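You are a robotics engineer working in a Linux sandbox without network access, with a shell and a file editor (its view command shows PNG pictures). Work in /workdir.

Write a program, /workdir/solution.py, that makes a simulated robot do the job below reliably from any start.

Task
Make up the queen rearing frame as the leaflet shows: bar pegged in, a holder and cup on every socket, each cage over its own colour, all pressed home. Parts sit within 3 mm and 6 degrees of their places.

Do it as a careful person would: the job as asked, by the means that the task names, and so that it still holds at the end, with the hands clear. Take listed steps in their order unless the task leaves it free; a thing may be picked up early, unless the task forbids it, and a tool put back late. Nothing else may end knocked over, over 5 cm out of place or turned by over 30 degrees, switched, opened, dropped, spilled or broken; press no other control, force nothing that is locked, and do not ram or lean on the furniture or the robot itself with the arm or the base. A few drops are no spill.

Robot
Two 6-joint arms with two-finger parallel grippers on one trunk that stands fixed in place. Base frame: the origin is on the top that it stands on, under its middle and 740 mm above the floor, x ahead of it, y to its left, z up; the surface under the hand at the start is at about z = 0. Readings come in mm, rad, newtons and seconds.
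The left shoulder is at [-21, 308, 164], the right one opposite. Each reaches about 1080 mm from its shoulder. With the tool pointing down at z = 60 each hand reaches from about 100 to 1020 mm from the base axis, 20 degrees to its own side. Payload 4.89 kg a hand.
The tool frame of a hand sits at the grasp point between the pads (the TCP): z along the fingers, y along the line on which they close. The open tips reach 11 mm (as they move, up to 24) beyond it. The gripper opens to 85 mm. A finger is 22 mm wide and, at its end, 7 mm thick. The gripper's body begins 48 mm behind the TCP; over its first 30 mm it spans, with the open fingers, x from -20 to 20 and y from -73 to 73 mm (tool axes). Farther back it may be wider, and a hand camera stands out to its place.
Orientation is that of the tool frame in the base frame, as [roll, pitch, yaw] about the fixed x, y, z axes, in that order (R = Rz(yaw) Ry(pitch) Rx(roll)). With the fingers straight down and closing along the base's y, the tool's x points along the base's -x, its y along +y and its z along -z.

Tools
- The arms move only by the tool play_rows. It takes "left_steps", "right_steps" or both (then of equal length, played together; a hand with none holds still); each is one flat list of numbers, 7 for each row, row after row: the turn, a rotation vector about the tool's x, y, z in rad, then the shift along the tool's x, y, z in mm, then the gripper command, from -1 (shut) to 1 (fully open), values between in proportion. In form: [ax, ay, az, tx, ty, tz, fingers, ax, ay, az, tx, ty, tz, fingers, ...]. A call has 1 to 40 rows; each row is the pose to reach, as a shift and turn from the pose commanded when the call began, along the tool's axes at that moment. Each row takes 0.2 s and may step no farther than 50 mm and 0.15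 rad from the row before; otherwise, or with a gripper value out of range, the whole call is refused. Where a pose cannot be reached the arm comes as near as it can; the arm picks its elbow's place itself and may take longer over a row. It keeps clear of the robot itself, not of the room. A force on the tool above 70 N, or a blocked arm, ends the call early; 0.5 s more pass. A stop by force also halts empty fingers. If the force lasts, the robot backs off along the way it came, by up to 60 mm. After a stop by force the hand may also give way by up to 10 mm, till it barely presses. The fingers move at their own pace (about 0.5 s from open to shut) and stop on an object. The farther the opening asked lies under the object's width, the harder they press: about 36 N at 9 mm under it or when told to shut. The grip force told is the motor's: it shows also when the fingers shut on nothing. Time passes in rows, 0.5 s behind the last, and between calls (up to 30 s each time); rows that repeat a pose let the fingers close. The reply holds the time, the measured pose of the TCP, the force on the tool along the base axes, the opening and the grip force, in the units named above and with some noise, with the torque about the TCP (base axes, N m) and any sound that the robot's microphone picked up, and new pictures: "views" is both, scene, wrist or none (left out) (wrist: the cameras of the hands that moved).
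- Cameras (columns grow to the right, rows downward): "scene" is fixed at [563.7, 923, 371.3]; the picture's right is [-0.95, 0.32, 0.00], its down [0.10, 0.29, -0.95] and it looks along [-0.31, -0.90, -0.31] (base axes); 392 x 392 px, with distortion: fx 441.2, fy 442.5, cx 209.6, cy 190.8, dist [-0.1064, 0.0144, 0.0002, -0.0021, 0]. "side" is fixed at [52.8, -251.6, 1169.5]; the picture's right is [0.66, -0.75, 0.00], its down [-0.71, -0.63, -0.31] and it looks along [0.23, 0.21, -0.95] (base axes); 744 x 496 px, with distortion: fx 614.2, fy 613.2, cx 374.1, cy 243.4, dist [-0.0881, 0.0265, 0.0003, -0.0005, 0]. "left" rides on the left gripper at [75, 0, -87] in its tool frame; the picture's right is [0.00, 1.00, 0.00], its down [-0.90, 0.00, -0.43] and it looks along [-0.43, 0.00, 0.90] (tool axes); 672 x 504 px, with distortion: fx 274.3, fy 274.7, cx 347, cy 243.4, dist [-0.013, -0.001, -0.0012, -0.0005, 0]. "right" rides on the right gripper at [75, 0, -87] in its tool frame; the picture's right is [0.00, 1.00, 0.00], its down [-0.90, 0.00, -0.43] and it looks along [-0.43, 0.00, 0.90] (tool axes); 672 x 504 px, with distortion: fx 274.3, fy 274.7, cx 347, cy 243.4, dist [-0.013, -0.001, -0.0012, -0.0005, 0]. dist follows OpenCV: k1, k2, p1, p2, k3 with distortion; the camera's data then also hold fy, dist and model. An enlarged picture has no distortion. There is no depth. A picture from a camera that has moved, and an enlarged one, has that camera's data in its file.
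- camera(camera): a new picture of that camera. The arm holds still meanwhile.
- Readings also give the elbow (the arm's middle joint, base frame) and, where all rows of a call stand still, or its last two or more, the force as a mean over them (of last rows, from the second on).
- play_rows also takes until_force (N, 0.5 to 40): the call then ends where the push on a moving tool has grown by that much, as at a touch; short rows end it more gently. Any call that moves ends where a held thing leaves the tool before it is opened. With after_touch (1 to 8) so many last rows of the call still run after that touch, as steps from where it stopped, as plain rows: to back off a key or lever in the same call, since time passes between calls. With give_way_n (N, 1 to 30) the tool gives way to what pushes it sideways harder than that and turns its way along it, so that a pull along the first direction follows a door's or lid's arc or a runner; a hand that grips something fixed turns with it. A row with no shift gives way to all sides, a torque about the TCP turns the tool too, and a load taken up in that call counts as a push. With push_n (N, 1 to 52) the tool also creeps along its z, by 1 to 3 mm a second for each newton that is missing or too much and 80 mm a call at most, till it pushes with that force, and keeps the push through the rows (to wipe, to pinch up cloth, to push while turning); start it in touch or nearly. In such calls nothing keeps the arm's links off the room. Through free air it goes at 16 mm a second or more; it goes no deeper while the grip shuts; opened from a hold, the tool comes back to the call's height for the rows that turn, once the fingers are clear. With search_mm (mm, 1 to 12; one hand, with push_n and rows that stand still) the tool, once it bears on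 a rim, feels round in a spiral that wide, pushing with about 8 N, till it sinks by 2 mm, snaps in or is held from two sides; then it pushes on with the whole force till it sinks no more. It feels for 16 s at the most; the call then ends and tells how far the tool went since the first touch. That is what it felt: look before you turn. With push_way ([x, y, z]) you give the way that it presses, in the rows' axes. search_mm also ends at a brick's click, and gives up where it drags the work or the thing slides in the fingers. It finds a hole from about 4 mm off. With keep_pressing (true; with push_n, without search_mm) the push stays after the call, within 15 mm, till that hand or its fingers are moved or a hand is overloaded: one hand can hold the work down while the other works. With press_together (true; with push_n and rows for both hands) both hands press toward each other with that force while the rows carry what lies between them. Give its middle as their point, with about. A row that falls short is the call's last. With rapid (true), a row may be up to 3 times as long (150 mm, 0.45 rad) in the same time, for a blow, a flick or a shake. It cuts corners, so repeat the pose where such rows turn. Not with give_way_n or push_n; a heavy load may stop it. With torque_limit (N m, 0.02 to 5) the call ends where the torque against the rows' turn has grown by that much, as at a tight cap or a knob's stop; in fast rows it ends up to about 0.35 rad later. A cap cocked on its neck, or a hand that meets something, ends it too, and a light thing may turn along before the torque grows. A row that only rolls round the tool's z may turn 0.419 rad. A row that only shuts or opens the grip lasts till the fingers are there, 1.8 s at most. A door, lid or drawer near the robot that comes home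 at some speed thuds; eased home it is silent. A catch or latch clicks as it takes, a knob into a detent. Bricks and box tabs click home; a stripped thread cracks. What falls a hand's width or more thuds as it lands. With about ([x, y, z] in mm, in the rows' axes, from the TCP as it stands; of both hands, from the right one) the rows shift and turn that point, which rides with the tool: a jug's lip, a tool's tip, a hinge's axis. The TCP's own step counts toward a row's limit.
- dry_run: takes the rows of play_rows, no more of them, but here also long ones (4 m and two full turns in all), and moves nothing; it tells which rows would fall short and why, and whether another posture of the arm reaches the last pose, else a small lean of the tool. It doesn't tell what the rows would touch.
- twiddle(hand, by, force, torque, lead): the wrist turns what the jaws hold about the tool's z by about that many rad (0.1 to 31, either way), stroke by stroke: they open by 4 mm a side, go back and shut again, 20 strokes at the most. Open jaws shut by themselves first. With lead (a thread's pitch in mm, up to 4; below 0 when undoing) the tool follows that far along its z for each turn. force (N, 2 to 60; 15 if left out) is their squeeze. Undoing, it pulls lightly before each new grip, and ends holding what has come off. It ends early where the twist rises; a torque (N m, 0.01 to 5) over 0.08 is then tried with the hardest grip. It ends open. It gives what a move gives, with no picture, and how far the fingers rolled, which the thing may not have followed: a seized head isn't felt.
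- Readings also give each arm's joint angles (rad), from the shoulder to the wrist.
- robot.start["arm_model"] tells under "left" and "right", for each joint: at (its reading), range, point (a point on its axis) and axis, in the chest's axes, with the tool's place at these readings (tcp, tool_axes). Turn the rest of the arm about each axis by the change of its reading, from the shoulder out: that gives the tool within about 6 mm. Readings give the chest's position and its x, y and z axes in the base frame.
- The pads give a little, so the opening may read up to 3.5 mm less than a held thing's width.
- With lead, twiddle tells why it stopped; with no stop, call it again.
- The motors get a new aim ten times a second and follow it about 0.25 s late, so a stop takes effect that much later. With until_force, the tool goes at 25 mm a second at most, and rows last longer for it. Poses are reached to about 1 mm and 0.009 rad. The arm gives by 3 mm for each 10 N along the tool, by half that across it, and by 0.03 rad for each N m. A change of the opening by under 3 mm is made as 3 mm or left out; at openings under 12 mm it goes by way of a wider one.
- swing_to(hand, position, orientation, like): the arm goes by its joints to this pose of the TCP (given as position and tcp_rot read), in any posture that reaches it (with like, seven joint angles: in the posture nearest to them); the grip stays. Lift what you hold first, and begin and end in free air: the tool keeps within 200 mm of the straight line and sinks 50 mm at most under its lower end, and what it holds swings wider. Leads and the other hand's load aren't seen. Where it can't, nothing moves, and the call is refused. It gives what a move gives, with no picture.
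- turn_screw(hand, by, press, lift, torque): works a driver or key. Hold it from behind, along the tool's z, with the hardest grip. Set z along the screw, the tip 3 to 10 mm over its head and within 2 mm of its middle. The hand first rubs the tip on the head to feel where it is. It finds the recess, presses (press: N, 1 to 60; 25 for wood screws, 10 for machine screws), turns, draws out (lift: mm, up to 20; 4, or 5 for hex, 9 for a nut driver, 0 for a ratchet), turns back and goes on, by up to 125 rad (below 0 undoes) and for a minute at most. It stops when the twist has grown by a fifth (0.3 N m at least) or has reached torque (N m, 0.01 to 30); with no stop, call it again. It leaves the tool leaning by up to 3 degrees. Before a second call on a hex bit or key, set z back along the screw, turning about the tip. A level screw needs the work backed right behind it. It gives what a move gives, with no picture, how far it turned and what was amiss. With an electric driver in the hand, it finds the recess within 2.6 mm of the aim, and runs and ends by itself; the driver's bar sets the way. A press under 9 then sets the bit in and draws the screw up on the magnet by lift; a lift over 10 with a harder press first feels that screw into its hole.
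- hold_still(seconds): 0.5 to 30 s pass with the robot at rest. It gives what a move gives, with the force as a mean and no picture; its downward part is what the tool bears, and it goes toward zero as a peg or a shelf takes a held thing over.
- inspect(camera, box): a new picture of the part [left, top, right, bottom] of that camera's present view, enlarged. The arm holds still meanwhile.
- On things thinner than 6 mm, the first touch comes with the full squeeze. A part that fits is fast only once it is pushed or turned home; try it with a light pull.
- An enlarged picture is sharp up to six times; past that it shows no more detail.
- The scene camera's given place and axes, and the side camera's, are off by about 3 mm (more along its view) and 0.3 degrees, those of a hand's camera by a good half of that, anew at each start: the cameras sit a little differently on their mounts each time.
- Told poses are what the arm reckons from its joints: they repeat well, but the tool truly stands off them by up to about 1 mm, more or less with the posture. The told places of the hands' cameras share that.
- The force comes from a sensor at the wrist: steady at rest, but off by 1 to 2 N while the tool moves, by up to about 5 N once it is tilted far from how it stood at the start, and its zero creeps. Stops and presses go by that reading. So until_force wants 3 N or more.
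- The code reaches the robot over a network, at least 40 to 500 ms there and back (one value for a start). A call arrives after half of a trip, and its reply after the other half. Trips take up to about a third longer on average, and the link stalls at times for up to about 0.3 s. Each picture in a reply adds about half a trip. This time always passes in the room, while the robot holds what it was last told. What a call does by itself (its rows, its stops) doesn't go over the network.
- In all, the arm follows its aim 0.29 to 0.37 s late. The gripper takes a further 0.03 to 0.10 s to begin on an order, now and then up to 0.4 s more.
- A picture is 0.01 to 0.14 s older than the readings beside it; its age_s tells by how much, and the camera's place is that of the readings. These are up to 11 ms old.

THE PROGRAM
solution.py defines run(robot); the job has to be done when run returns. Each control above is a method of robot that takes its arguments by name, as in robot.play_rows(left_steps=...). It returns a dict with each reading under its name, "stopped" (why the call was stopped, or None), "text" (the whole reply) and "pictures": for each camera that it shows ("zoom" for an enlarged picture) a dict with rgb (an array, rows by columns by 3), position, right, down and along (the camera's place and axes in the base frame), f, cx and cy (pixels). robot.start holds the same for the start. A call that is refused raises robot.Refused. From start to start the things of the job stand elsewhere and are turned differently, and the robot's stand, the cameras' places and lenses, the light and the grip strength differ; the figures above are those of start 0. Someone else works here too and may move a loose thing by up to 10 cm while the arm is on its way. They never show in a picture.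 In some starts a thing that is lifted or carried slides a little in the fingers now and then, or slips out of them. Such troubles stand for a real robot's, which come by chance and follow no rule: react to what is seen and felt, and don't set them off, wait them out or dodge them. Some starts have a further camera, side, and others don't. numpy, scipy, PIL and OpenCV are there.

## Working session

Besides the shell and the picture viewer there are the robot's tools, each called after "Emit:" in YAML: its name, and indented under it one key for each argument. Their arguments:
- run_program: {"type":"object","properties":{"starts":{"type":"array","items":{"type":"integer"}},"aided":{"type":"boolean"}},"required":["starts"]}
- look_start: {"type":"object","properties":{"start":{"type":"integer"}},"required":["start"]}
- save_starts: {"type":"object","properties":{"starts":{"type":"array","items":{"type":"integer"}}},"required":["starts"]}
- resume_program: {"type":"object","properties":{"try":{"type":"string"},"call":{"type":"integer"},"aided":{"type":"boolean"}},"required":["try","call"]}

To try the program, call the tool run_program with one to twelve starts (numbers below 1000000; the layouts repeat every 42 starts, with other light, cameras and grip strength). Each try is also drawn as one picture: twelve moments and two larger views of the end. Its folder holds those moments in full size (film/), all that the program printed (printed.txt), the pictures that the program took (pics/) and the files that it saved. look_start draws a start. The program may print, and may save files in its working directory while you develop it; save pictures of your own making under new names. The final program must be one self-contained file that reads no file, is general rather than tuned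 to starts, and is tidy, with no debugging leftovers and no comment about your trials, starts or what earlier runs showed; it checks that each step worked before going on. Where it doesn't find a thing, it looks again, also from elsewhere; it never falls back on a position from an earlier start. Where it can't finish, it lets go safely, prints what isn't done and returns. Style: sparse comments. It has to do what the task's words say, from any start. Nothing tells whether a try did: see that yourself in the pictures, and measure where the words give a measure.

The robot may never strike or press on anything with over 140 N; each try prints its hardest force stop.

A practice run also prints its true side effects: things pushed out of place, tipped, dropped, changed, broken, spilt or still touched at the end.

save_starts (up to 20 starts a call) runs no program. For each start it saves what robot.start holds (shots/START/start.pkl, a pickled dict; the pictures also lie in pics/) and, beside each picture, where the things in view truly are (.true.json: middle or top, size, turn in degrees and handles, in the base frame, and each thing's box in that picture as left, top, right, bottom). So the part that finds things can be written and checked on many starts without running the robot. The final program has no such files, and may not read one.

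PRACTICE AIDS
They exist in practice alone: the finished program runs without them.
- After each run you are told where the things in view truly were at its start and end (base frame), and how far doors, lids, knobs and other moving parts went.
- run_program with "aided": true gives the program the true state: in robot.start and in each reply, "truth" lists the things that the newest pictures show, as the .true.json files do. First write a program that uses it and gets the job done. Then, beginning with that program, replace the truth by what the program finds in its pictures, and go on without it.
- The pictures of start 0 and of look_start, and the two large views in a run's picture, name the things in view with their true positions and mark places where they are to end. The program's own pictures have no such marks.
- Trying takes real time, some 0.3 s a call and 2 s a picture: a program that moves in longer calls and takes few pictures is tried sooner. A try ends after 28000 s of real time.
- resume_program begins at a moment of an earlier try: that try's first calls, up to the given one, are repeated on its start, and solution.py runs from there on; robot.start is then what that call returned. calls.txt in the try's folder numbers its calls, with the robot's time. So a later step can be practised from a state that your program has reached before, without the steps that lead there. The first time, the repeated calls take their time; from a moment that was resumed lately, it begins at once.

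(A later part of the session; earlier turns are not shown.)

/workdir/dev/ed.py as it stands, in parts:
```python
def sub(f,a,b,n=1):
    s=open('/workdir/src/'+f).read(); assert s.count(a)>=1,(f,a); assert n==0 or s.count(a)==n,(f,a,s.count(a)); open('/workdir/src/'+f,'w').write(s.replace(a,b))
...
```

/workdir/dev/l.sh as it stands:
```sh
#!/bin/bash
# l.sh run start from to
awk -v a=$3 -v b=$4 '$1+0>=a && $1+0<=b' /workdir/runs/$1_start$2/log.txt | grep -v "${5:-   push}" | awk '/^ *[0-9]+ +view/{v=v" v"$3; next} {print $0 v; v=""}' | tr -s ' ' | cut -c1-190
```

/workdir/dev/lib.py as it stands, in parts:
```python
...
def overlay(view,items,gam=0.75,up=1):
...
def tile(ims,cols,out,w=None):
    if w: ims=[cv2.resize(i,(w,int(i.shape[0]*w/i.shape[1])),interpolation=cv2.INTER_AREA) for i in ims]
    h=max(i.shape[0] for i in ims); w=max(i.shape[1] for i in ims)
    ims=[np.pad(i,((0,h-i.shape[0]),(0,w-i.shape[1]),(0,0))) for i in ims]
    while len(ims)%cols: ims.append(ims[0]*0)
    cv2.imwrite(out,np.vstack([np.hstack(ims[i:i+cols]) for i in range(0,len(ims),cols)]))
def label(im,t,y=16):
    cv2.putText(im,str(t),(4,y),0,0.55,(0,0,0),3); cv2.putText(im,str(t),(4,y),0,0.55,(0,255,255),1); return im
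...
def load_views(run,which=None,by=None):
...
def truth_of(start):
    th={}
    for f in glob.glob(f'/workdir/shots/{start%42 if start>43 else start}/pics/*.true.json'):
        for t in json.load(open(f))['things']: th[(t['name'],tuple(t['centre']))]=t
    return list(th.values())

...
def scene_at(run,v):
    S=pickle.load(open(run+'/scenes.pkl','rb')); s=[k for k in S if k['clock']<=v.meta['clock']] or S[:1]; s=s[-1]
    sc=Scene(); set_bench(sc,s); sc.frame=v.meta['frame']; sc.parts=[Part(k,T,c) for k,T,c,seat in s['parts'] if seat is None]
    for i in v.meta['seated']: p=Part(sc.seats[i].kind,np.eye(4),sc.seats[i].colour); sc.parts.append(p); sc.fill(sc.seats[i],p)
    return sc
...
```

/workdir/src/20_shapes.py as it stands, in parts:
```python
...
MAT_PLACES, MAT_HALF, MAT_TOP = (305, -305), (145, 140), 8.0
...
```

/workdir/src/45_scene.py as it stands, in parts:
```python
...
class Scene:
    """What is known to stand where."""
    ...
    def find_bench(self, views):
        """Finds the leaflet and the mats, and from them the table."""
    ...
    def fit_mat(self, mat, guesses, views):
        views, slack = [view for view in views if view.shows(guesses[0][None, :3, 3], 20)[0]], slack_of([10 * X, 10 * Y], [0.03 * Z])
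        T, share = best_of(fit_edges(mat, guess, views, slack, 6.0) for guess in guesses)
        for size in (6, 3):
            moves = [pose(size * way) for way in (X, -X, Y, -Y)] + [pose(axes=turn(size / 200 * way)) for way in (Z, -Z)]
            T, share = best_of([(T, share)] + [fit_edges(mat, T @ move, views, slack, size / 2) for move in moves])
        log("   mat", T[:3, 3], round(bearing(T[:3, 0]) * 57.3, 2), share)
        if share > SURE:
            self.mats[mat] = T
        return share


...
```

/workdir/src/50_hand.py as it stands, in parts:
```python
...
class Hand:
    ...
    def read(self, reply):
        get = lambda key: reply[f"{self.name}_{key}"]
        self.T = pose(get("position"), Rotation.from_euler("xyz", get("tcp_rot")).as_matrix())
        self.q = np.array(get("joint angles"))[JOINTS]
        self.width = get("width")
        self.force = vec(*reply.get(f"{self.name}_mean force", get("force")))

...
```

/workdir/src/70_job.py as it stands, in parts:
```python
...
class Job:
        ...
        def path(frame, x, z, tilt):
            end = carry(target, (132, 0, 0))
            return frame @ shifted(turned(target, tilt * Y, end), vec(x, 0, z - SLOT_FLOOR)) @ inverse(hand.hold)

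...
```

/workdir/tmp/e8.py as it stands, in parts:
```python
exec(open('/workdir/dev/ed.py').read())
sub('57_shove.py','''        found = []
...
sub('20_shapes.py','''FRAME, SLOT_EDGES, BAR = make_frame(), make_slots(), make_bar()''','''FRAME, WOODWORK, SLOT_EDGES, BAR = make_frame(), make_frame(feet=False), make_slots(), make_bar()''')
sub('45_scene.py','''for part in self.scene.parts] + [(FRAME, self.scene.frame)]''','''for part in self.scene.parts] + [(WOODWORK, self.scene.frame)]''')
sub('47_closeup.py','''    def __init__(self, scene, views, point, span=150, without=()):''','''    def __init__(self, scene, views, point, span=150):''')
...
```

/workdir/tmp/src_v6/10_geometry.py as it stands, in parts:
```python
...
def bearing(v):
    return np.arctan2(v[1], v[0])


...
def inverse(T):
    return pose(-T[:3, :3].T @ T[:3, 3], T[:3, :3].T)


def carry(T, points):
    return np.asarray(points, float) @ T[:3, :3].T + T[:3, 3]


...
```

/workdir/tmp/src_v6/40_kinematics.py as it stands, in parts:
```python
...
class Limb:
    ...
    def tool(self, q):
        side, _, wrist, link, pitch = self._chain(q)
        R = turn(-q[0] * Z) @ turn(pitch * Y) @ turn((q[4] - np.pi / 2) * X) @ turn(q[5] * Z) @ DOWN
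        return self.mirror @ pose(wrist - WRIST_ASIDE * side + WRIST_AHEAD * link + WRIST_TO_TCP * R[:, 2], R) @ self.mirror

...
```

```bash
cd /workdir; dev/l.sh 049 104 1080 1230 push | cut -c1-220; grep -n " mat " runs/049_start104/log.txt | head; cat dev/lib.py
```

```text
1090 PRESS holder 0.20 9.60 snap
1092 SEAT the holder on yellow 1 MB 265 cpu 131
1092 direct inf
1092 direct 21.72
1092 staging 8.33
1092 pick holder [259.9 356.9 16.2] [-0.1 1. 0. ] left tool [-0.2 0.2 -1. ] hold [ 1. -0. 0.3] [-14. 0. 17.1] open 9.00 short 0.00
1105 follow [-1.9 -0.4 0.1] 0.40 0.78 v143
1112 follow [0.1 0.3 0.1] 0.00 0.80 v144
1115 stopped: stopped in row 7 (left hand): the force on the tool changed by as much [262.9 355.4 43.8] [-0.7 -0.9 1.7]
1115 short [261.6 355.6 36.3] [262.9 355.4 43.8] [-0. -0.3 2.7 2.2 1.8 -1.5] [-0.7 -0.9 1.7]
1115 SETBACK the left hand met something
1118 SEAT the holder on yellow 2 MB 265 cpu 139
1118 direct inf
1118 direct 21.72
1118 staging 8.65
1118 pick holder [258. 356.7 16.4] [-0.1 1. -0. ] left tool [-0.2 0.2 -1. ] hold [-1. -0. 0.3] [12.3 0. 16.5] open 9.00 short 0.00
1133 follow [ 0.3 -0.1 0.1] 0.20 0.92 v145
1140 follow [-0.2 -0.2 -0.2] 0.10 0.88 v146
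1142 stopped: stopped in row 6 (left hand): the force on the tool changed by as much [263.8 354.4 43.7] [-1.3 0.3 1.7]
1142 short [261.6 353.8 35.2] [263.8 354.4 43.7] [-0. -0.3 2.7 2.2 1.8 1.6] [-1.3 0.3 1.7]
1142 SETBACK the left hand met something
1146 SEAT the holder on yellow 3 MB 265 cpu 147
1146 direct inf
1146 direct 21.72
1146 staging 8.67
1146 pick holder [258.2 356.4 16.3] [-0.1 1. 0. ] left tool [-0.2 -0. -1. ] hold [ 1. -0. -0.] [-18.3 0. 19.9] open 9.00 short 0.00
1161 follow [-0.2 0.1 0.1] 0.20 0.79 v147
1167 follow [0.3 0.2 0.1] 0.10 0.79 v148
1170 stopped: stopped in row 8 (left hand): the force on the tool changed by as much [261.7 364.5 41.8] [-0.6 -0.4 1.5]
1170 short [260.9 364.9 36.1] [261.7 364.5 41.8] [-0.4 -0.5 2.7 2.1 1.6 -1.9] [-0.6 -0.4 1.5]
1170 SETBACK the left hand met something
1173 SEAT the holder on yellow 4 MB 265 cpu 155
1173 direct inf
1173 direct 21.72
1173 staging 8.73
1173 pick holder [258.2 356.8 16.4] [-0.1 1. -0. ] left tool [-0.2 -0. -1. ] hold [-1. -0. -0.] [18.3 -0. 19.9] open 9.00 short 0.00
1189 follow [-0. -0.2 0. ] 0.30 0.92 v149
1195 follow [-0.1 0.2 -0.1] 0.00 0.89 v150
1198 stopped: stopped in row 8 (left hand): the force on the tool changed by as much [262.5 364.7 41.9] [-0.9 -0.8 0.7]
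1198 short [260.8 364.8 36. ] [262.5 364.7 41.9] [-0.4 -0.5 2.7 2.1 1.6 1.3] [-0.9 -0.8 0.7]
1198 SETBACK the left hand met something
1201 SEAT the holder on yellow 5 MB 265 cpu 162
1201 direct inf
1201 direct 21.72
1201 staging 8.90
1201 pick holder [258.1 356.8 16.3] [-0.1 1. 0. ] left tool [-0.3 -0. -1. ] hold [-0. 1. -0.] [ -0.8 -10.5 19.4] open 9.00 short 0.00
1215 follow [ 0. -0.3 0.1] 0.10 0.96 v151
1221 follow [-0.3 0. -0. ] 0.00 0.97 v152
1230 grip [ 0.2 -0. -0.3] 20.80 [-0.7 -0.7 0.3]
1:  47    mat [375.  501.4   0. ] 0.96 0.42
2:  47    mat [ 355.4 -176.4    0. ] -3.28 0.55
20: 143    mat [374.3 501.9   0. ] 0.94 0.45
21: 143    mat [ 355.1 -177.1    0. ] -3.23 0.57
import glob,pickle,json,os,sys
def log(*a): pass
def keep(*a): pass
for _f in sorted(glob.glob('/workdir/src/*.py')): exec(compile(open(_f).read(),_f,'exec'))
np.set_printoptions(precision=2,suppress=True,linewidth=180)
def overlay(view,items,gam=0.75,up=1):
    im=((view.rgb[:,:,::-1]/255.)**gam*255).astype('u1').copy()
    if up!=1: im=cv2.resize(im,None,fx=up,fy=up,interpolation=cv2.INTER_CUBIC)
    for sh,T in items:
        _,px,n,_=view.edges(sh,T)
        if not len(px): continue
        off,st=view.nearest_edges(px,n,2.0)
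        for p,o,s in zip(px,off,st):
            p=(p+0.5)*up-0.5
            cv2.circle(im,(int(p[0]*8),int(p[1]*8)),8,(0,255,0) if s>0.3 and abs(o)<1.5 else (255,0,255),-1,cv2.LINE_AA,3)
    return im
def tile(ims,cols,out,w=None):
    if w: ims=[cv2.resize(i,(w,int(i.shape[0]*w/i.shape[1])),interpolation=cv2.INTER_AREA) for i in ims]
    h=max(i.shape[0] for i in ims); w=max(i.shape[1] for i in ims)
    ims=[np.pad(i,((0,h-i.shape[0]),(0,w-i.shape[1]),(0,0))) for i in ims]
    while len(ims)%cols: ims.append(ims[0]*0)
    cv2.imwrite(out,np.vstack([np.hstack(ims[i:i+cols]) for i in range(0,len(ims),cols)]))
def label(im,t,y=16):
    cv2.putText(im,str(t),(4,y),0,0.55,(0,0,0),3); cv2.putText(im,str(t),(4,y),0,0.55,(0,255,255),1); return im
NOMINAL=pose((74.5,0,-88.5),axes_along(vec(-0.4305,0,0.9026),vec(-0.9,0,-0.43)))
def pview(f):
    p=pickle.load(open(f,'rb')); v=View(p); v.tool=v.told@inverse(NOMINAL); return v
def lview(f):
    d=pickle.load(open(f,'rb'))
    t=d['told']; v=View(dict(rgb=d['rgb'],f=d['f'],cx=d['centre'][0],cy=d['centre'][1],position=t[:3,3],along=t[:3,2],down=t[:3,1]),d['tool'],d.get('mount',np.eye(4)),[(hand_shape(d.get('w',85)),d['tool'])])
    v.meta=d; return v
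def jview(f):
    d=json.load(open(f[:-4]+'.json')); d['rgb']=cv2.imread(f)[:,:,::-1].copy(); v=View(d); v.tool=v.told@inverse(NOMINAL); return v
def load_views(run,which=None,by=None):
    log=pickle.load(open(f'{run}/views.pkl','rb')); files=sorted(glob.glob(f'{run}/pics/*.json'),key=lambda f:int(os.path.basename(f).split('_')[0]))
    js=[json.load(open(f)) for f in files]; out=[]; k=0
    for i,m in enumerate(log):
        j=k
        while j<len(js) and not (norm(np.subtract(js[j]['position'],m['told'][:3,3]))<0.06 and abs(js[j]['f']-m['f'])<0.06 and abs(js[j]['cx']-m['centre'][0])<0.06): j+=1
        if j==len(js): out.append(None); continue
        k=j+1
        if (which is not None and i not in which) or (by and m['by'] not in by): out.append(None); continue
        d=dict(js[j]); d['rgb']=cv2.imread(files[j][:-5]+'.png')[:,:,::-1].copy()
        v=View(d,m['tool'],m['mount'],[(hand_shape(m['w']),m['tool'])]); v.robot=np.vstack(LIMB[m['hand']].balls(m['q'][m['hand']])[:2]+LIMB[OTHER[m['hand']]].balls(m['q'][OTHER[m['hand']]])+[rod((0,0,20),(-100,0,500),48)]); v.meta=m; v.number=i; v.file=files[j]; out.append(v)
    return [v for v in out if v is not None]
def truth_of(start):
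    th={}
    for f in glob.glob(f'/workdir/shots/{start%42 if start>43 else start}/pics/*.true.json'):
        for t in json.load(open(f))['things']: th[(t['name'],tuple(t['centre']))]=t
    return list(th.values())

START=pickle.load(open('/workdir/shots/0/start.pkl','rb'))
LIMB={n:Limb(START['arm_model'][n],vec(*START['chest position'])) for n in('left','right')}; OTHER={'left':'right','right':'left'}
def chart_image(ov):
    ov.chart=Chart(*ov.corners,1.5); a,b=0,1e-9
    for v in ov.views:
        w=ov.chart.weight(v,ov.scene.ground(v),ov.z)[...,None]; a=a+w*ov.chart.warp(v,v.rgb,ov.z); b=b+w
    return (a/b).astype('u1')[:,:,::-1].copy()
def draw_on(chart,im,hulls,col):
    for h in hulls: cv2.polylines(im,[cv2.convexHull((((h[:,:2]-chart.low)/chart.cell)[:,::-1]*8).astype('i4'))],True,col,1,cv2.LINE_AA,3)
class FakeRobot:
    start=START
    def camera(self,camera): return {'pictures':START['pictures']}
def fake_hands(sc):
    L,R=Hand(FakeRobot(),'left',sc),Hand(FakeRobot(),'right',sc); L.other,R.other=R,L
    for H in(L,R): H.q=H.home; H.T=H.limb.tool(H.home)
    return L,R
def seat_all(sc,n):
    for s in sc.seats[:n]:
        s.part=Part(s.kind,np.eye(4),s.colour); s.part.seat=s; sc.parts.append(s.part)
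    sc.move_frame(sc.frame)
def scene_at(run,v):
    S=pickle.load(open(run+'/scenes.pkl','rb')); s=[k for k in S if k['clock']<=v.meta['clock']] or S[:1]; s=s[-1]
    sc=Scene(); set_bench(sc,s); sc.frame=v.meta['frame']; sc.parts=[Part(k,T,c) for k,T,c,seat in s['parts'] if seat is None]
    for i in v.meta['seated']: p=Part(sc.seats[i].kind,np.eye(4),sc.seats[i].colour); sc.parts.append(p); sc.fill(sc.seats[i],p)
    return sc
def show(run,ns,out='tmp/a.png',cols=2,w=560,plain=False):
    ims=[]
    for v in load_views(run,ns):
        m=v.meta; sc=scene_at(run,v); items=[(sc.assembly('frame','bar','holder','cup','cage'),sc.frame)]
        held=[(SHAPES[m['held'][0]],v.tool@m['held'][1])] if m['held'] else []
        items+=[(p.shape,p.T) for p in sc.loose()] if not held else []
        ims.append(label(overlay(v,[] if plain else items+held,0.6),v.number))
    tile(ims,cols,out,w)

def set_bench(sc,s):
    sc.bench=s['bench']; sc.easel=s.get('easel',sc.bench@pose(160*X))
    sc.mats=dict(zip(MATS,s.get('mats',[sc.bench@pose(y*Y) for y in MAT_PLACES])))
def scene_of(run,k=0):
    s=pickle.load(open(f'/workdir/runs/{run}/scenes.pkl','rb'))[k]; sc=Scene(); set_bench(sc,s); sc.frame=s['frame']
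    sc.parts=[Part(k,T,c) for k,T,c,seat in s['parts'] if seat is None]
    for k,T,c,i in s['parts']:
        if i is not None: p=Part(k,T,c); sc.parts.append(p); sc.fill(sc.seats[i],p)
    return sc
```

```bash
cd /workdir; cat src/20_shapes.py; cat dev/show.py
```

```text
class Shape:
    """A rigid thing in its own frame: the edges that a camera sees, and the convex pieces that hide them."""

    def __init__(self, pitch):
        self.pitch = pitch
        self.points, self.tangents = np.zeros((0, 3)), np.zeros((0, 3))
        self.cones, self.knees, self.pieces, self.hulls, self.boxes, self.barrels = [], [], [], [], [], []

    def _add(self, points, tangents):
        self.points = np.vstack([self.points, points])
        self.tangents = np.vstack([self.tangents, np.broadcast_to(tangents, points.shape)])

    def line(self, a, b):
        a, b = vec(*a), vec(*b)
        n = max(2, int(norm(b - a) / self.pitch))
        self._add(a + np.outer((np.arange(n) + 0.7) / (n + 0.4), b - a), unit(b - a))

    def circle(self, centre, radius, u=X, v=Y, pitch=None):
        t = np.linspace(0, 2 * np.pi, max(16, int(7 * radius / (pitch or self.pitch))), endpoint=False)[:, None]
        self._add(vec(*centre) + radius * (np.cos(t) * u + np.sin(t) * v), np.cos(t) * v - np.sin(t) * u)

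    def box(self, a, b, edges=False):
        low, high = np.minimum(a, b).astype(float), np.maximum(a, b).astype(float)
        corners = np.array(list(itertools.product(*zip(low, high))))
        self.boxes.append((low, high))
        self.hulls.append(corners)
        self.pieces.append(np.column_stack([np.vstack([np.eye(3), -np.eye(3)]), np.r_[high, -low] - 0.1]))
        if edges:
            for p, q in itertools.combinations(corners, 2):
                if np.count_nonzero(p - q) == 1:
                    self.line(p, q)

    def lathe(self, profile, at=(0, 0), outlined=True):
        """A convex solid round z, from (z, radius) pairs."""
        t = np.linspace(0, 2 * np.pi, 16, endpoint=False)
        ring, at = np.column_stack([np.cos(t), np.sin(t), 0 * t]), vec(*at, 0)
        planes = [[0, 0, -1, -profile[0][0] - 0.05], [0, 0, 1, profile[-1][0] - 0.05]]
        slopes = [(r1 - r0) / (z1 - z0) for (z0, r0), (z1, r1) in zip(profile, profile[1:])]
        self.knees += [(at + z * Z, r, slopes[i:i + 2]) for i, (z, r) in enumerate(profile[1:-1])]
        for (z0, r0), (z1, r1), slope in zip(profile, profile[1:], slopes):
            planes += list(np.column_stack([ring - slope * Z, ring @ at + 0.975 * r0 - 0.05 - slope * z0]))
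            if outlined and z1 - z0 > 2.5:
                self.cones.append((at, z0, r0, z1, r1))
        self.pieces.append(np.array(planes))
        self.barrels.append((max(r for _, r in profile), profile[0][0], profile[-1][0], at[:2]))
        self.hulls.append(np.vstack([at + r * ring + z * Z for z, r in profile]))

    def mount(self, other, at, edges=True):
        """Adds another shape, shifted to a place."""
        at = vec(*at)
        self.pieces += [np.column_stack([p[:, :3], p[:, 3] + p[:, :3] @ at]) for p in other.pieces]
        self.hulls += [hull + at for hull in other.hulls]
        if edges:
            self._add(other.points + at, other.tangents)
            self.cones += [(c + at * (1, 1, 0), z0 + at[2], r0, z1 + at[2], r1) for c, z0, r0, z1, r1 in other.cones]
            self.knees += [(centre + at, r, slopes) for centre, r, slopes in other.knees]

    def hides(self, points, eye):
        hidden = np.zeros(len(points), bool)
        for planes in self.pieces:
            room = planes[:, 3] - points @ planes[:, :3].T
            rate = (eye - points) @ planes[:, :3].T
            t = room / np.where(np.abs(rate) < 1e-9, 1e-9, rate)
            enter = np.where(rate <= -1e-9, t, 0).max(1).clip(0)
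            hidden |= enter < np.where(rate > -1e-9, t, 1).min(1).clip(None, 1)
        return hidden

    def edges(self, eye):
        """The points of the creases and outlines that show from eye, and their tangents."""
        points, tangents = [self.points], [self.tangents]
        for at, z0, r0, z1, r1 in self.cones:
            d = eye - at
            reach = (r0 + (r1 - r0) * (d[2] - z0) / (z1 - z0)) / max(np.hypot(d[0], d[1]), 1e-6)
            if abs(reach) < 0.9:
                n = max(2, int((z1 - z0) / self.pitch))
                share = ((np.arange(n) + 0.5) / n)[:, None]
                for side in (-1, 1):
                    out = heading(bearing(d) + side * np.arccos(reach))
                    a, b = at + r0 * out + z0 * Z, at + r1 * out + z1 * Z
                    points.append(a + share * (b - a))
                    tangents.append(np.tile(unit(b - a), (n, 1)))
        for centre, r, slopes in self.knees:
            t = np.arange(0, 2 * np.pi, 1 / r)
            ring = np.column_stack([np.cos(t), np.sin(t), 0 * t])
            below, above = (((ring - slope * Z) * (eye - centre - r * ring)).sum(1) > 0 for slope in slopes)
            points.append(centre + r * ring[below != above])
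            tangents.append(np.cross(Z, ring[below != above]))
        points, tangents = np.vstack(points), np.vstack(tangents)
        seen = ~self.hides(points, eye)
        return points[seen], tangents[seen]


# The frame's x runs to its narrow slot and the pegs enter from -y. The bar's x runs to its tongue.
# A small part's origin is the end that goes in first, and its z points back from there.
COLOURS = ("blue", "green", "red", "yellow", "white")
SOCKETS = (88.0, 44.0, 0.0, -44.0, -88.0)
POST_IN, POST_OUT, FRAME_END, FRAME_HALF, POST_TOP = 112.0, 132.5, 137.0, 18.5, 82.0
SLOT_FLOOR, RAIL_TOP, HOLE_X, HOLE_Z = 50.0, 25.8, 122.0, 66.6
SLOTS = (1, 6.5), (-1, 10.5)
SOCKET_TOP = 22.0

# The bench is the table; its origin lies midway between the two mats. The easel bears the leaflet.
TABLE = (-416, -590), (355, 590)
FURNITURE = (345, -1200, 0), (1000, 1200, 200)  # what stands behind the table
EASEL_PLACE, LEAFLET = 160.0, pose((0, 0, 2), turn(-np.pi / 3 * Y))
MAT_PLACES, MAT_HALF, MAT_TOP = (305, -305), (145, 140), 8.0
GRAZE = 0.7  # fingers may come this much nearer to the table and the mats than to other things


def make_mat(rows, rests=()):
    """A mat with rests for pegs and rows of five rings or studs, each given as (x, radius, top)."""
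    s = Shape(5.0)
    s.box((-MAT_HALF[0], -MAT_HALF[1], 0), (*MAT_HALF, MAT_TOP), edges=True)
    s.boxes = [((-MAT_HALF[0], -MAT_HALF[1], 0), (*MAT_HALF, MAT_TOP - GRAZE))] + [((11, y - 8, 0), (17, y + 8, 12.5)) for y in rests]
    for (x, radius, top), y in itertools.product(rows, range(-100, 101, 50)):
        s.circle((x, y, top), radius, pitch=1.5)
        s.barrels.append((radius, 0, top, (x, y)))
    return s


def make_leaflet():
    s = Shape(5.0)
    s.box((0, -212, -8), (308, 212, 0))
    s.line((0, -210, 0), (0, 210, 0))
    for y in (-210, 210):
        s.line((0, y, 0), (290, y, 0))
    return s


def make_frame(feet=True):
    s = Shape(2.0)
    s.box((-FRAME_END, -FRAME_HALF, 12), (FRAME_END, FRAME_HALF, RAIL_TOP))
    for end, slot in SLOTS:
        inner, outer, wall = end * POST_IN, end * POST_OUT, end * FRAME_END
        if feet:
            s.box((end * 85, -60, 0), (end * 125, 60, 12))
        s.box((inner, -FRAME_HALF, RAIL_TOP), (outer, FRAME_HALF, SLOT_FLOOR))
        s.box((outer, -FRAME_HALF, RAIL_TOP), (wall, FRAME_HALF, 78))
        s.line((wall, -FRAME_HALF, 78), (wall, FRAME_HALF, 78))
        for side in (1, -1):
            y = side * FRAME_HALF
            s.box((inner, side * slot, SLOT_FLOOR), (outer, y, POST_TOP))
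            s.line((inner, y, POST_TOP), (outer, y, POST_TOP))
            s.line((inner, y, RAIL_TOP), (inner, y, POST_TOP))
            s.line((wall, y, 12), (wall, y, 78))
            s.line((outer, y, 78), (wall, y, 78))
            s.line((0, y, RAIL_TOP), (inner, y, RAIL_TOP))
            s.line((0, y, 12), (wall, y, 12))
            s.circle((end * HOLE_X, y, HOLE_Z), 3.6, X, Z)
            for x in (inner, outer):
                s.line((x, side * (slot + 3), POST_TOP), (x, y, POST_TOP))
    return s


def make_slots():
    s = make_frame()
    s.points, s.tangents = np.zeros((0, 3)), np.zeros((0, 3))
    for (end, slot), side in itertools.product(SLOTS, (1, -1)):
        inner, outer = end * POST_IN, end * POST_OUT
        s.line((inner, side * (slot + 3), POST_TOP), (outer, side * (slot + 3), POST_TOP))
        s.line((inner, side * slot, SLOT_FLOOR), (inner, side * slot, 74))
        s.line((inner, side * (slot + 3), POST_TOP), (inner, side * slot, 74))
    return s


def make_bar():
    s = Shape(1.6)
    s.box((-132, -10, 0), (109, 10, 12))
    s.box((109, -6, 0), (132, 6, 12))
    for z in (0, 12):
        s.line((-132, -10, z), (-132, 10, z))
        s.line((132, -6, z), (132, 6, z))
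        for side in (1, -1):
            s.line((109, 6 * side, z), (132, 6 * side, z))
            s.line((109, 6 * side, z), (109, 10 * side, z))
            s.line((-132, 10 * side, z), (-106, 10 * side, z))
    for side in (1, -1):
        s.line((-105, 10 * side, 0), (109, 10 * side, 0))
    for x in SOCKETS:
        s.box((x - 12, -10, 12), (x + 12, 10, 15))
        s.lathe([(15, 8.1), (SOCKET_TOP, 8.1)], (x, 0), outlined=False)
        s.circle((x, 0, SOCKET_TOP), 8.1)
        s.circle((x, 0, SOCKET_TOP), 6.2)
        for side in (1, -1):
            s.line((x + 17 * side, -10, 12), (x + 17 * side, 10, 12))
            s.line((x + 12 * side, -10, 15), (x + 12 * side, 10, 15))
            s.line((x - 12, 10 * side, 15), (x + 12, 10 * side, 15))
            s.line((x + 12 * side, 10, 12), (x + 22 * side, 10, 12))
            s.line((x + 12 * side, -10, 12), (x + 22 * side, -10, 12))
            for y in (-10, 10):
                s.line((x + 17 * side, y, 0), (x + 17 * side, y, 12))
    return s


def make_peg():
    s = Shape(1.0)
    s.box((-7, -7, 41), (7, 7, 59), edges=True)
    s.lathe([(0, 1.5), (5, 3), (41, 3)])
    s.circle((0, 0, 0), 1.5)
    return s


def make_holder():
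    s = Shape(0.8)
    s.lathe([(0, 4.0), (1.5, 5.0), (6.8, 5.0)])
    s.lathe([(6.8, 8.0), (19.8, 8.0), (21, 7.15)])
    for z, r in ((0, 4.0), (6.8, 8.0), (21, 7.15), (21, 5.15)):
        s.circle((0, 0, z), r)
    return s


def make_cup():
    s = Shape(0.7)
    s.lathe([(0, 3.0), (1.4, 4.0), (7, 4.0)])
    s.lathe([(7, 5.8), (17.1, 5.8)])
    for z, r in ((0, 3.0), (7, 5.8), (17.1, 5.8), (17.1, 4.5)):
        s.circle((0, 0, z), r)
    return s


def make_cage():
    s = Shape(1.2)
    s.lathe([(0, 11.75), (11.1, 11.75)])
    s.lathe([(11.1, 11.5), (59.9, 11.5)])
    s.lathe([(59.9, 11.75), (66.5, 11.75), (68, 10.7)])
    for z, r in ((0, 11.75), (0, 9.8), (68, 10.7)):
        s.circle((0, 0, z), r)
    for z in (11.1, 59.9):
        s.circle((0, 0, z), 11.75, pitch=0.6)
    return s


MATS = make_mat([(-90, 12.5, 14)], (-40, 40)), make_mat([(-60, 12, 14), (50, 7.2, 18)])
BOARD = make_leaflet()
FRAME, WOODWORK, SLOT_EDGES, BAR = make_frame(), make_frame(feet=False), make_slots(), make_bar()
SHAPES = {"frame": FRAME, "bar": BAR, "peg": make_peg(), "holder": make_holder(), "cup": make_cup(), "cage": make_cage()}


import sys; sys.path.insert(0,'/workdir/dev')
from lib import *
run=glob.glob("/workdir/runs/"+sys.argv[1]+("" if "start" in sys.argv[1] else "*"))[0]; a=[x for x in sys.argv[2:] if x!='p']; ns=[int(x) for x in a]
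show(run,ns,cols=2 if len(ns)<5 else 3,w=560 if len(ns)<5 else 420,plain='p' in sys.argv)
```

```bash
cd /workdir; cat > tmp/t70.py <<'E'
import sys; sys.path.insert(0,'/workdir/dev')
from lib import *
run='/workdir/runs/049_start104'
vs=load_views(run,[143,144,147,151])
ims=[]
for v in vs:
    sc=scene_at(run,v)
    items=[(m,T) for m,T in sc.mats.items()]
    ims.append(label(overlay(v,items,0.7),v.number))
    print(v.number,v.tool[:3,3])
tile(ims,2,'tmp/a.png',560)
for m,T in sc.mats.items(): print(T[:3,3],bearing(T[:3,0])*57.3, carry(inverse(T),(258,357,16)))
for t in truth_of(104):
    if 'mat' in t['name']: print(t)
E
python3 tmp/t70.py; grep -n "262.9" runs/049_start104/calls.txt | head; ls runs/049_start104
```

```text
143 [273.8 357.1  95.7]
144 [263.9 355.7  49.8]
147 [270.6 366.2  94.8]
151 [262.2 357.6  95.3]
[374.32 501.9    0.  ] 0.9445007378378657 [-118.7  -142.96   16.  ]
[ 355.14 -177.1     0.  ] -3.2284833571577662 [-127.06  527.78   16.  ]
calls.txt
film
film.png
log.txt
pics
printed.txt
scenes.pkl
solution.py
views.pkl
```

View /workdir/tmp/a.png

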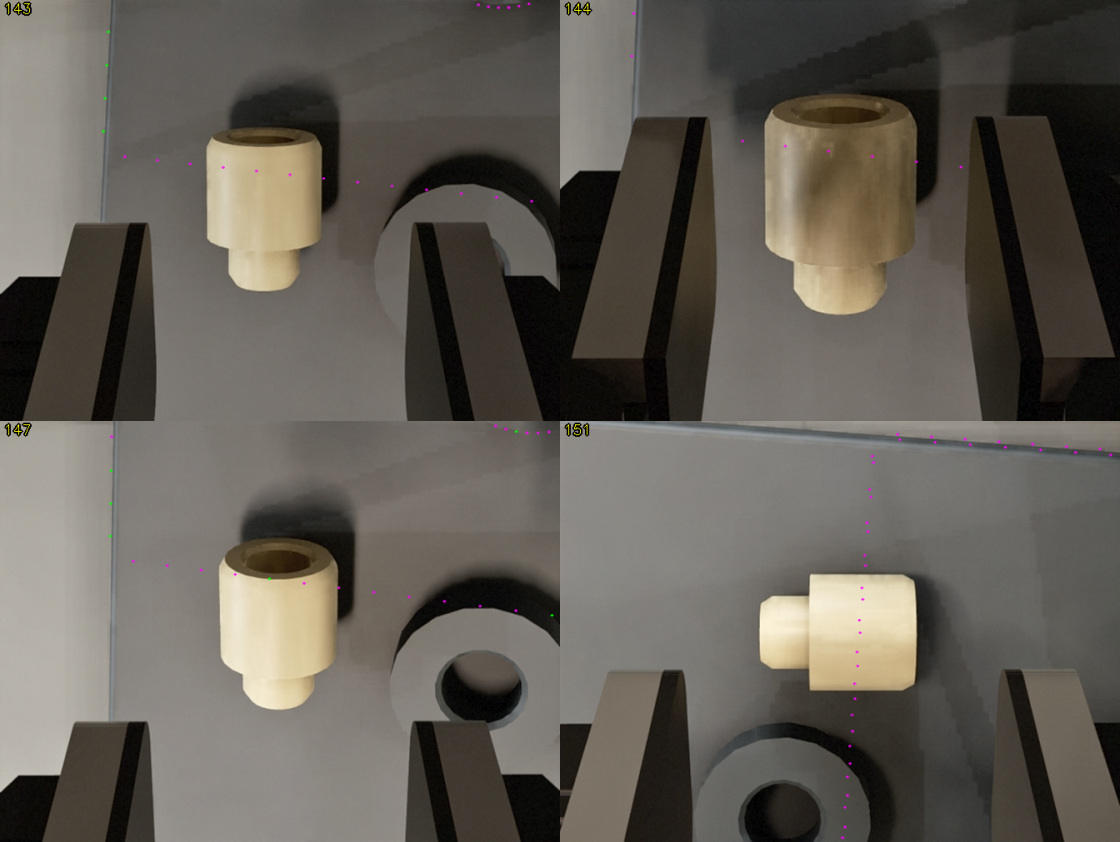

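```bash
cd /workdir; for d in runs/04[89]_start*; do echo $d $(grep " mat " $d/log.txt | head -4 | awk '{print $NF}' | tr '\n' ' ') $(grep " mat " $d/log.txt | sed -n 3,4p | cut -c9- | tr '\n' ' '); done; cat src/30_vision.py src/35_chart.py
```

```text
runs/048_start42 0.47 0.43 0.59 0.58 mat [379.8 334. -0. ] -0.05 0.59 mat [ 379.4 -276.9 -0. ] -0.00 0.58
runs/048_start44 0.54 0.54 0.66 0.61 mat [379.9 434.5 0. ] -0.06 0.66 mat [ 379.6 -175.7 -0. ] -0.09 0.61
runs/048_start45 0.62 0.53 0.61 0.56 mat [378.6 237.1 -0. ] 0.10 0.61 mat [ 351.7 -391.5 0. ] 8.22 0.56
runs/048_start48 0.53 0.50 0.66 0.57 mat [379.5 434.5 -0. ] -0.12 0.66 mat [ 363.4 -180.8 0. ] 0.28 0.57
runs/048_start50 0.57 0.54 0.61 0.59 mat [329.3 334.6 -0. ] -0.04 0.61 mat [ 328.8 -275.1 -0. ] 0.17 0.59
runs/048_start54 0.55 0.59 0.63 0.65 mat [378.8 434.9 0. ] -0.32 0.63 mat [ 379.7 -175.7 -0. ] 0.20 0.65
runs/048_start71 0.53 0.53 0.61 0.56 mat [329.1 184. -0. ] -0.19 0.61 mat [ 327.7 -425. -0. ] 0.30 0.56
runs/048_start74 0.63 0.53 0.68 0.59 mat [378.2 434.5 0. ] -0.01 0.68 mat [ 377.7 -173.8 -0. ] -0.12 0.59
runs/048_start75 0.43 0.46 0.56 0.46 mat [280.1 234.5 -0. ] -0.16 0.56 mat [ 281.2 -374.4 -0. ] 0.36 0.46
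runs/048_start77 0.65 0.58 0.69 0.64 mat [379.2 434.8 -0. ] -0.11 0.69 mat [ 379.6 -175.4 -0. ] 0.05 0.64
runs/048_start79 0.53 0.54 0.61 0.63 mat [379.6 434.2 0. ] -0.10 0.61 mat [ 379.5 -175.5 0. ] 0.00 0.63
runs/049_start104 0.42 0.55 0.45 0.57 mat [374.3 501.9 0. ] 0.94 0.45 mat [ 355.1 -177.1 0. ] -3.23 0.57
runs/049_start124 0.54 0.54 0.59 0.60 mat [381.4 436. -0. ] -0.26 0.59 mat [ 361.4 -205.8 0. ] 0.44 0.60
runs/049_start85 0.54 0.50 0.65 0.60 mat [379.8 334.9 -0. ] -0.12 0.65 mat [ 378.6 -275.6 -0. ] -0.05 0.60
runs/049_start88 0.53 0.55 0.64 0.62 mat [379.3 434.2 0. ] -0.08 0.64 mat [ 368.4 -169.9 0. ] -0.58 0.62
runs/049_start89 0.64 0.58 0.67 0.61 mat [376. 346.4 0. ] -1.54 0.67 mat [ 378.5 -275.4 0. ] -0.24 0.61
runs/049_start91 0.55 0.51 0.65 0.59 mat [379. 333.5 -0. ] 0.05 0.65 mat [ 379.8 -276.9 -0. ] 0.09 0.59
runs/049_start93 0.59 0.55 0.67 0.63 mat [380. 334.6 -0. ] -0.06 0.67 mat [ 369.9 -288.6 0. ] 2.59 0.63
runs/049_start94 0.56 0.53 0.69 0.57 mat [379. 434. -0.] -0.20 0.69 mat [ 379.1 -174.9 -0. ] -0.40 0.57
runs/049_start95 0.54 0.46 0.64 0.56 mat [380.3 334.7 -0. ] -0.08 0.64 mat [ 379.3 -276.1 0. ] 0.03 0.56
runs/049_start97 0.58 0.50 0.63 0.61 mat [379.7 234.3 -0. ] -0.18 0.63 mat [ 367.7 -374.5 0. ] 0.58 0.61
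runs/049_start98 0.61 0.56 0.64 0.62 mat [379.7 433.9 -0. ] -0.11 0.64 mat [ 379.5 -176.1 -0. ] 0.28 0.62
runs/049_start99 0.60 0.57 0.69 0.59 mat [380.2 234.3 -0. ] -0.18 0.69 mat [ 379.3 -375.7 -0. ] 0.05 0.59
class View:
    """One picture with its camera. tool is the hand's pose then, and mount corrects the camera's place on it."""

    def __init__(self, picture, tool=np.eye(4), mount=np.eye(4), blinds=(), robot=()):
        self.f, self.centre = picture["f"], vec(picture["cx"], picture["cy"])
        self.rgb, self.tool, self.blinds, self.robot = picture["rgb"], tool, list(blinds), robot
        if "dist" in picture:
            ideal = np.array([[self.f, 0, self.centre[0]], [0, self.f, self.centre[1]], [0, 0, 1]])
            lens = ideal.copy()
            lens[1, 1] = picture.get("fy", self.f)
            self.rgb = cv2.undistort(self.rgb, lens, np.array(picture["dist"], float), None, ideal)
        self.told = pose(picture["position"], axes_along(picture["along"], picture["down"]))
        self.size = vec(self.rgb.shape[1], self.rgb.shape[0])
        self.remount(mount)

    def tones(self):
        return cv2.GaussianBlur((60000 * np.linspace(0, 1, 256) ** 0.6).astype("u2")[self.rgb], (0, 0), 0.9)

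    def remount(self, mount):
        self.camera = self.tool @ mount @ inverse(self.tool) @ self.told
        self.eye, self.axes = self.camera[:3, 3], self.camera[:3, :3]

    def behind(self, shape, T):
        """The same picture, with one more thing in it that hides others."""
        view = copy.copy(self)
        view.tones, view.blinds = self.tones, self.blinds + [(shape, T)]
        return view

    def project(self, points):
        local = (points - self.eye) @ self.axes
        depth = np.maximum(local[..., 2], 1.0)
        return self.centre + self.f * local[..., :2] / depth[..., None], depth

    def on_level(self, pixel, z):
        ray = self.axes @ vec(*(np.asarray(pixel) - self.centre) / self.f, 1)
        return self.eye + ray * (z - self.eye[2]) / ray[2]

    def shows(self, points, margin=3):
        pixels, depth = self.project(points)
        seen = (depth > 20) & (pixels > margin).all(1) & (pixels < self.size - 1 - margin).all(1)
        for shape, T in self.blinds:
            back = inverse(T)
            seen[seen] = ~shape.hides(carry(back, points[seen]), carry(back, self.eye))
        return seen

    def edges(self, shape, T):
        points, tangents = shape.edges(carry(inverse(T), self.eye))
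        points, tangents = carry(T, points), tangents @ T[:3, :3].T
        seen = self.shows(points)
        points, tangents = points[seen], tangents[seen]
        pixels, depth = self.project(points)
        along = self.project(points + 0.1 * tangents)[0] - pixels
        length = norm(along, axis=1)
        keep = length * depth > 0.025 * self.f
        along = along[keep] / length[keep, None]
        return points[keep], pixels[keep], along[:, ::-1] * (1, -1), depth[keep]

    def nearest_edges(self, pixels, normals, reach):
        """For each pixel, the way along its normal to the likeliest edge, and that edge's strength (0 to 1)."""
        steps = np.arange(-np.ceil(2 * reach) - 2, np.ceil(2 * reach) + 3)
        grid = pixels[:, None] + steps[:, None] * normals[:, None]
        profile = 0
        for aside in (-2, 0, 2):
            at = (grid + aside * normals[:, None, ::-1] * (1, -1)).astype("f4")
            profile = profile + cv2.remap(self.tones, at, None, cv2.INTER_LINEAR, borderMode=cv2.BORDER_REPLICATE) / 60000
        slope = norm(profile[:, 2:] - profile[:, :-2], axis=2) / 3
        left, middle, right = slope[:, :-2], slope[:, 1:-1], slope[:, 2:]
        offsets = steps[2:-2] + 0.5 * (left - right) / np.minimum(left - 2 * middle + right, -1e-6)
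        strength = np.where((middle >= left) & (middle > right), middle ** 2 / (middle ** 2 + 0.05 ** 2), 0)
        best = np.arange(len(pixels)), (strength * np.exp(-0.5 * (steps[2:-2] / reach) ** 2)).argmax(1)
        return np.where(strength[best] > 0, offsets[best], 0), strength[best]


def edge_terms(shape, T, view, reach):
    """Edge points, how a shift of each moves it across its edge (px per mm), the offsets (px) and their weights."""
    points, pixels, normals, depth = view.edges(shape, T)
    if not len(points):
        return points, points, np.zeros(0), np.zeros(0)
    offsets, strength = view.nearest_edges(pixels, normals, reach)
    inward = -((pixels - view.centre) * normals).sum(1)
    gains = np.column_stack([view.f * normals, inward]) @ view.axes.T / depth[:, None]
    return points, gains, offsets, strength / (1 + (offsets / (0.6 * reach)) ** 2) ** 2


def fit_edges(shape, T, views, slack, start=2.0, prior=None, pivot=None):
    """Moves pose T until the shape's edges lie on those of the pictures.

    slack holds the moves to allow, one per row: a shift and a turn about pivot, each as large as is likely.
    start is how far off the edges may be at first (mm). Gives the pose and the share of edges that were found.
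    """
    prior = T if prior is None else prior
    pivot = shape.points.mean(0) if pivot is None else pivot
    to_moves = np.linalg.pinv(slack.T)
    for reach in np.r_[np.geomspace(start, min(start, 0.2), 7), 0.15, 0.15]:
        centre = carry(T, pivot)
        gone = to_moves @ np.r_[centre - carry(prior, pivot), rotvec(T[:3, :3] @ prior[:3, :3].T)]
        H, g = np.eye(len(slack)), -gone
        for view in views:
            scale = view.f / norm(centre - view.eye)
            points, gains, offsets, weights = edge_terms(shape, T, view, max(1.5, reach * scale))
            J = np.hstack([gains, np.cross(points - centre, gains)]) @ slack.T
            weights = weights / max(2.0, 0.7 * reach * scale) ** 2
            H, g = H + J.T @ (weights[:, None] * J), g + J.T @ (weights * offsets)
        move = np.linalg.solve(H, g) @ slack
        T = shifted(turned(T, move[3:], centre), move[:3])
    return T, edge_share(shape, T, views)


def edge_share(shape, T, views):
    found = []
    for view in views:
        _, pixels, normals, depth = view.edges(shape, T)
        if len(pixels):
            offsets, strength = view.nearest_edges(pixels, normals, 2.0)
            found.append(strength * np.exp(-0.5 * (offsets / np.maximum(1.2, 0.17 * view.f / depth)) ** 2))
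    return np.concatenate(found).mean() if sum(map(len, found)) > 25 else 0.0


def slack_of(shifts, turns):
    return np.array([np.r_[v, 0, 0, 0] for v in shifts] + [np.r_[0, 0, 0, v] for v in turns])


def calibrate(shape, T, views, mount):
    """Finds a hand camera's true place on its hand, from pictures of a thing that stands level on the table."""
    stiffness = 1 / np.r_[20, 20, 0.3, 0.002, 0.002, 0.1, 1.5, 1.5, 2.5, [0.003] * 3] ** 2
    for reach in np.r_[np.geomspace(5, 0.3, 12), 0.3]:
        for view in views:
            view.remount(mount)
        gone = np.r_[0, 0, T[2, 3], swing(Z, T[:3, 2]), mount[:3, 3], rotvec(mount)]
        H, g = np.diag(stiffness), -stiffness * gone
        for view in views:
            scale = view.f / norm(T[:3, 3] - view.eye)
            points, gains, offsets, weights = edge_terms(shape, T, view, max(1.5, reach * scale))
            R, hand = view.tool[:3, :3], view.tool[:3, 3]
            J = np.hstack([gains, np.cross(points - T[:3, 3], gains), -gains @ R, -np.cross(points - hand, gains) @ R])
            weights = weights * 30 / max(weights.sum(), 30) / max(2.0, 0.4 * reach * scale) ** 2
            H, g = H + J.T @ (weights[:, None] * J), g + J.T @ (weights * offsets)
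        move = np.linalg.solve(H, g)
        T = shifted(turned(T, move[3:6], T[:3, 3]), move[:3])
        mount = pose(move[6:9], turn(move[9:])) @ mount
    return (T, mount), edge_share(shape, T, views)


class Chart:
    """A level grid over the table, seen from above; rows run along x and columns along y."""

    def __init__(self, low, high, cell):
        self.low, self.cell = vec(*low), cell
        self.shape = tuple(((vec(*high) - self.low) / cell).astype(int) + 1)

    def place(self, index, z=0.0):
        return vec(*(self.low + self.cell * vec(*index)), z)

    def offsets(self, origin):
        """The cells' x as a column and their y as a row, measured from origin."""
        x, y = (np.float32(self.low[i] - origin[i]) + self.cell * np.arange(self.shape[i], dtype="f4") for i in (0, 1))
        return x[:, None], y[None]

    def footprint(self, hulls):
        mask = np.zeros(self.shape, "u1")
        for hull in hulls:
            cv2.fillConvexPoly(mask, cv2.convexHull(((hull[:, 1::-1] - self.low[::-1]) * 8 / self.cell).astype("i4")), 1, shift=3)
        return mask > 0

    def warp(self, view, image, z):
        lens = np.array([[view.f, 0, view.centre[0]], [0, view.f, view.centre[1]], [0, 0, 1]])
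        H = lens @ view.axes.T @ np.column_stack([self.cell * Y, self.cell * X, vec(*self.low, z) - view.eye])
        blur = 0.4 * self.cell * view.f / max(view.eye[2] - z, 50)
        image = cv2.GaussianBlur(image, (0, 0), blur) if blur > 0.6 else image
        warped = cv2.warpPerspective(image, H, self.shape[::-1], flags=cv2.INTER_LINEAR | cv2.WARP_INVERSE_MAP)
        x, y = self.offsets(view.eye)
        warped[x * view.axes[0, 2] + y * view.axes[1, 2] + (z - view.eye[2]) * view.axes[2, 2] < 20] = 0
        return warped

    def weight(self, view, mask, z):
        """How much a picture counts in each cell: most where it looks straight down, and nothing outside the mask."""
        x, y = self.offsets(view.eye)
        steep = 1 / (1 + (x * x + y * y) / float(view.eye[2] - z) ** 2)
        return steep ** 7 * float(view.f / view.eye[2]) ** 2 * (self.warp(view, mask.astype("f4"), z) > 0.98)

    def match(self, layers, marks, yaws, count=1):
        """The level poses at which marks (layer, weight, x, y) gather the highest scores."""
        pad = int(max(np.hypot(x, y) for _, _, x, y in marks) / self.cell) + 1
        padded = {k: np.pad(cv2.GaussianBlur(layers[k], (0, 0), 1.0), pad) for k in {mark[0] for mark in marks}}
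        best, turns = np.full(self.shape, -np.inf), np.zeros(self.shape)
        for yaw in yaws:
            R, score = turn(yaw * Z), np.zeros(self.shape, "f4")
            for layer, weight, x, y in marks:
                i, j = pad + np.rint(R[:2, :2] @ (x, y) / self.cell).astype(int)
                score += weight * padded[layer][i:i + self.shape[0], j:j + self.shape[1]]
            turns[score > best], best = yaw, np.maximum(best, score)
        peaks = sorted(map(tuple, np.argwhere(best == ndimage.maximum_filter(best, 5))), key=lambda peak: -best[peak])
        return [pose(self.place(peak), turn(turns[peak] * Z)) for peak in peaks[:count]]


def outline(view, hulls, grow=0):
    """The pixels that these convex bodies cover."""
    mask = np.zeros(view.rgb.shape[:2], "u1")
    for hull in hulls:
        depth = (hull - view.eye) @ view.axes[:, 2] - 5
        front, back = depth > 0, depth <= 0
        share = (depth[front, None] / (depth[front, None] - depth[back]))[..., None]
        cut = hull[front, None] + share * (hull[back] - hull[front, None])
        pixels = view.project(np.vstack([hull[front], cut.reshape(-1, 3)]))[0]
        if len(pixels) > 2:
            cv2.fillConvexPoly(mask, cv2.convexHull((pixels * 8).astype("i4")), 1, shift=3)
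    return cv2.dilate(mask, np.ones((2 * grow + 1,) * 2)) > 0


def hulls_of(shape, T):
    return [carry(T, hull) for hull in shape.hulls]


def best_of(fits):
    return max(fits, key=lambda fit: fit[1])


def ramp(value, low, high):
    return np.clip((value - low) / (high - low), 0, 1)


def blended(layers, weights):
    return sum(layer * weight for layer, weight in zip(layers, weights)) / (sum(weights) + 1e-12)


def tints(rgb, seen, level, cell):
    """How well each cell matches each colour, judged against the grey of the table and the mats round it."""
    rgb = rgb.astype("f4") + 2
    rgb *= 1 + 0.3 * ramp(rgb.max(2, keepdims=True), 242, 256)  # what is blown out is brighter than it reads
    ground = (rgb / level[..., None])[seen][::5]
    for _ in range(2):
        grey = np.median(ground, 0)
        off = np.ptp(ground / grey, axis=1) / (ground / grey).max(1)
        ground = ground[off <= max(0.15, np.percentile(off, 30))]
    hue, saturation, value = cv2.split(cv2.cvtColor(rgb / grey, cv2.COLOR_RGB2HSV))
    hue = (hue + 60) % 360 - 60
    step = max(1, round(4 / cell))
    shade, known = (100 * value / level)[::step, ::step], seen[::step, ::step].astype("f4")
    filled = cv2.GaussianBlur(shade * known, (0, 0), 8) / (cv2.GaussianBlur(known, (0, 0), 8) + 1e-9)
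    usual = cv2.medianBlur(np.where(known, shade, filled).clip(1, 255).astype("u1"), 21)
    contrast = value * 100 / cv2.resize(usual, value.shape[::-1])

    def band(low, high, least):
        return ramp(hue, low - 3, low + 3) * ramp(-hue, -high - 3, 3 - high) * ramp(saturation, least - 0.06, least + 0.06)

    lit = ramp(value, 0.08, 0.2)
    pale = ramp(contrast, 1.15, 1.4) * ramp(-saturation, -0.6, -0.5)
    layers = {"blue": band(205, 255, 0.42) * lit, "green": band(80, 165, 0.33) * lit, "red": band(-25, 9, 0.42) * lit,
              "orange": band(8, 34, 0.36) * lit, "yellow": band(38, 68, 0.5) * lit, "white": pale,
              "cream": np.maximum(pale, band(27, 62, 0.22) * ramp(-saturation, -0.7, -0.6) * ramp(value, 0.4, 0.6)),
              "bright": np.log(contrast).clip(-0.5, 0.5)}
    return {name: layer * seen for name, layer in layers.items()}
```

```bash
cd /workdir; cp -r src tmp/src_v7; cat > tmp/e.py <<'E'
exec(open('/workdir/dev/ed.py').read())
sub('45_scene.py','''        for size in (6, 3):
            moves =''','''        for size in (RING_PITCH, 20, 6, 3):
            moves =''')
sub('45_scene.py','views, slack, size / 2) for move in moves])','views, slack, min(size / 2, 6)) for move in moves])')
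sub('20_shapes.py','MAT_PLACES, MAT_HALF, MAT_TOP = (305, -305), (145, 140), 8.0','MAT_PLACES, MAT_HALF, MAT_TOP, RING_PITCH = (305, -305), (145, 140), 8.0, 50')
sub('20_shapes.py','range(-100, 101, 50))','RING_PITCH * np.arange(-2, 3))')
E
python3 tmp/e.py
cat > tmp/t71.py <<'E'
import sys,time; sys.path.insert(0,'/workdir/dev')
import lib
from lib import *
for r in sys.argv[1:]:
    run='/workdir/runs/'+r
    vs=load_views(run,range(24))
    sc=Scene(); t=time.time()
    def lg(*a): print(*a)
    lib.log=lg
    sc.find_bench(vs[::2]); print(r,time.time()-t)
E
python3 tmp/t71.py 049_start104 048_start45 048_start75
```

```text
   mat [375.82 450.93   0.  ] 0.79 0.6505852192237783
   mat [ 355.39 -176.58    0.  ] -3.07 0.546927497290019
049_start104 13.177767276763916
   mat [380.87 233.43  -0.  ] -0.02 0.6181451546126386
   mat [ 351.37 -391.12    0.  ] 8.06 0.5269071990390427
048_start45 13.310551643371582
   mat [280.94 233.47  -0.  ] 0.07 0.43014133837576757
   mat [ 279.84 -376.8    -0.  ] -0.37 0.46347259522658524
048_start75 10.45978832244873
```

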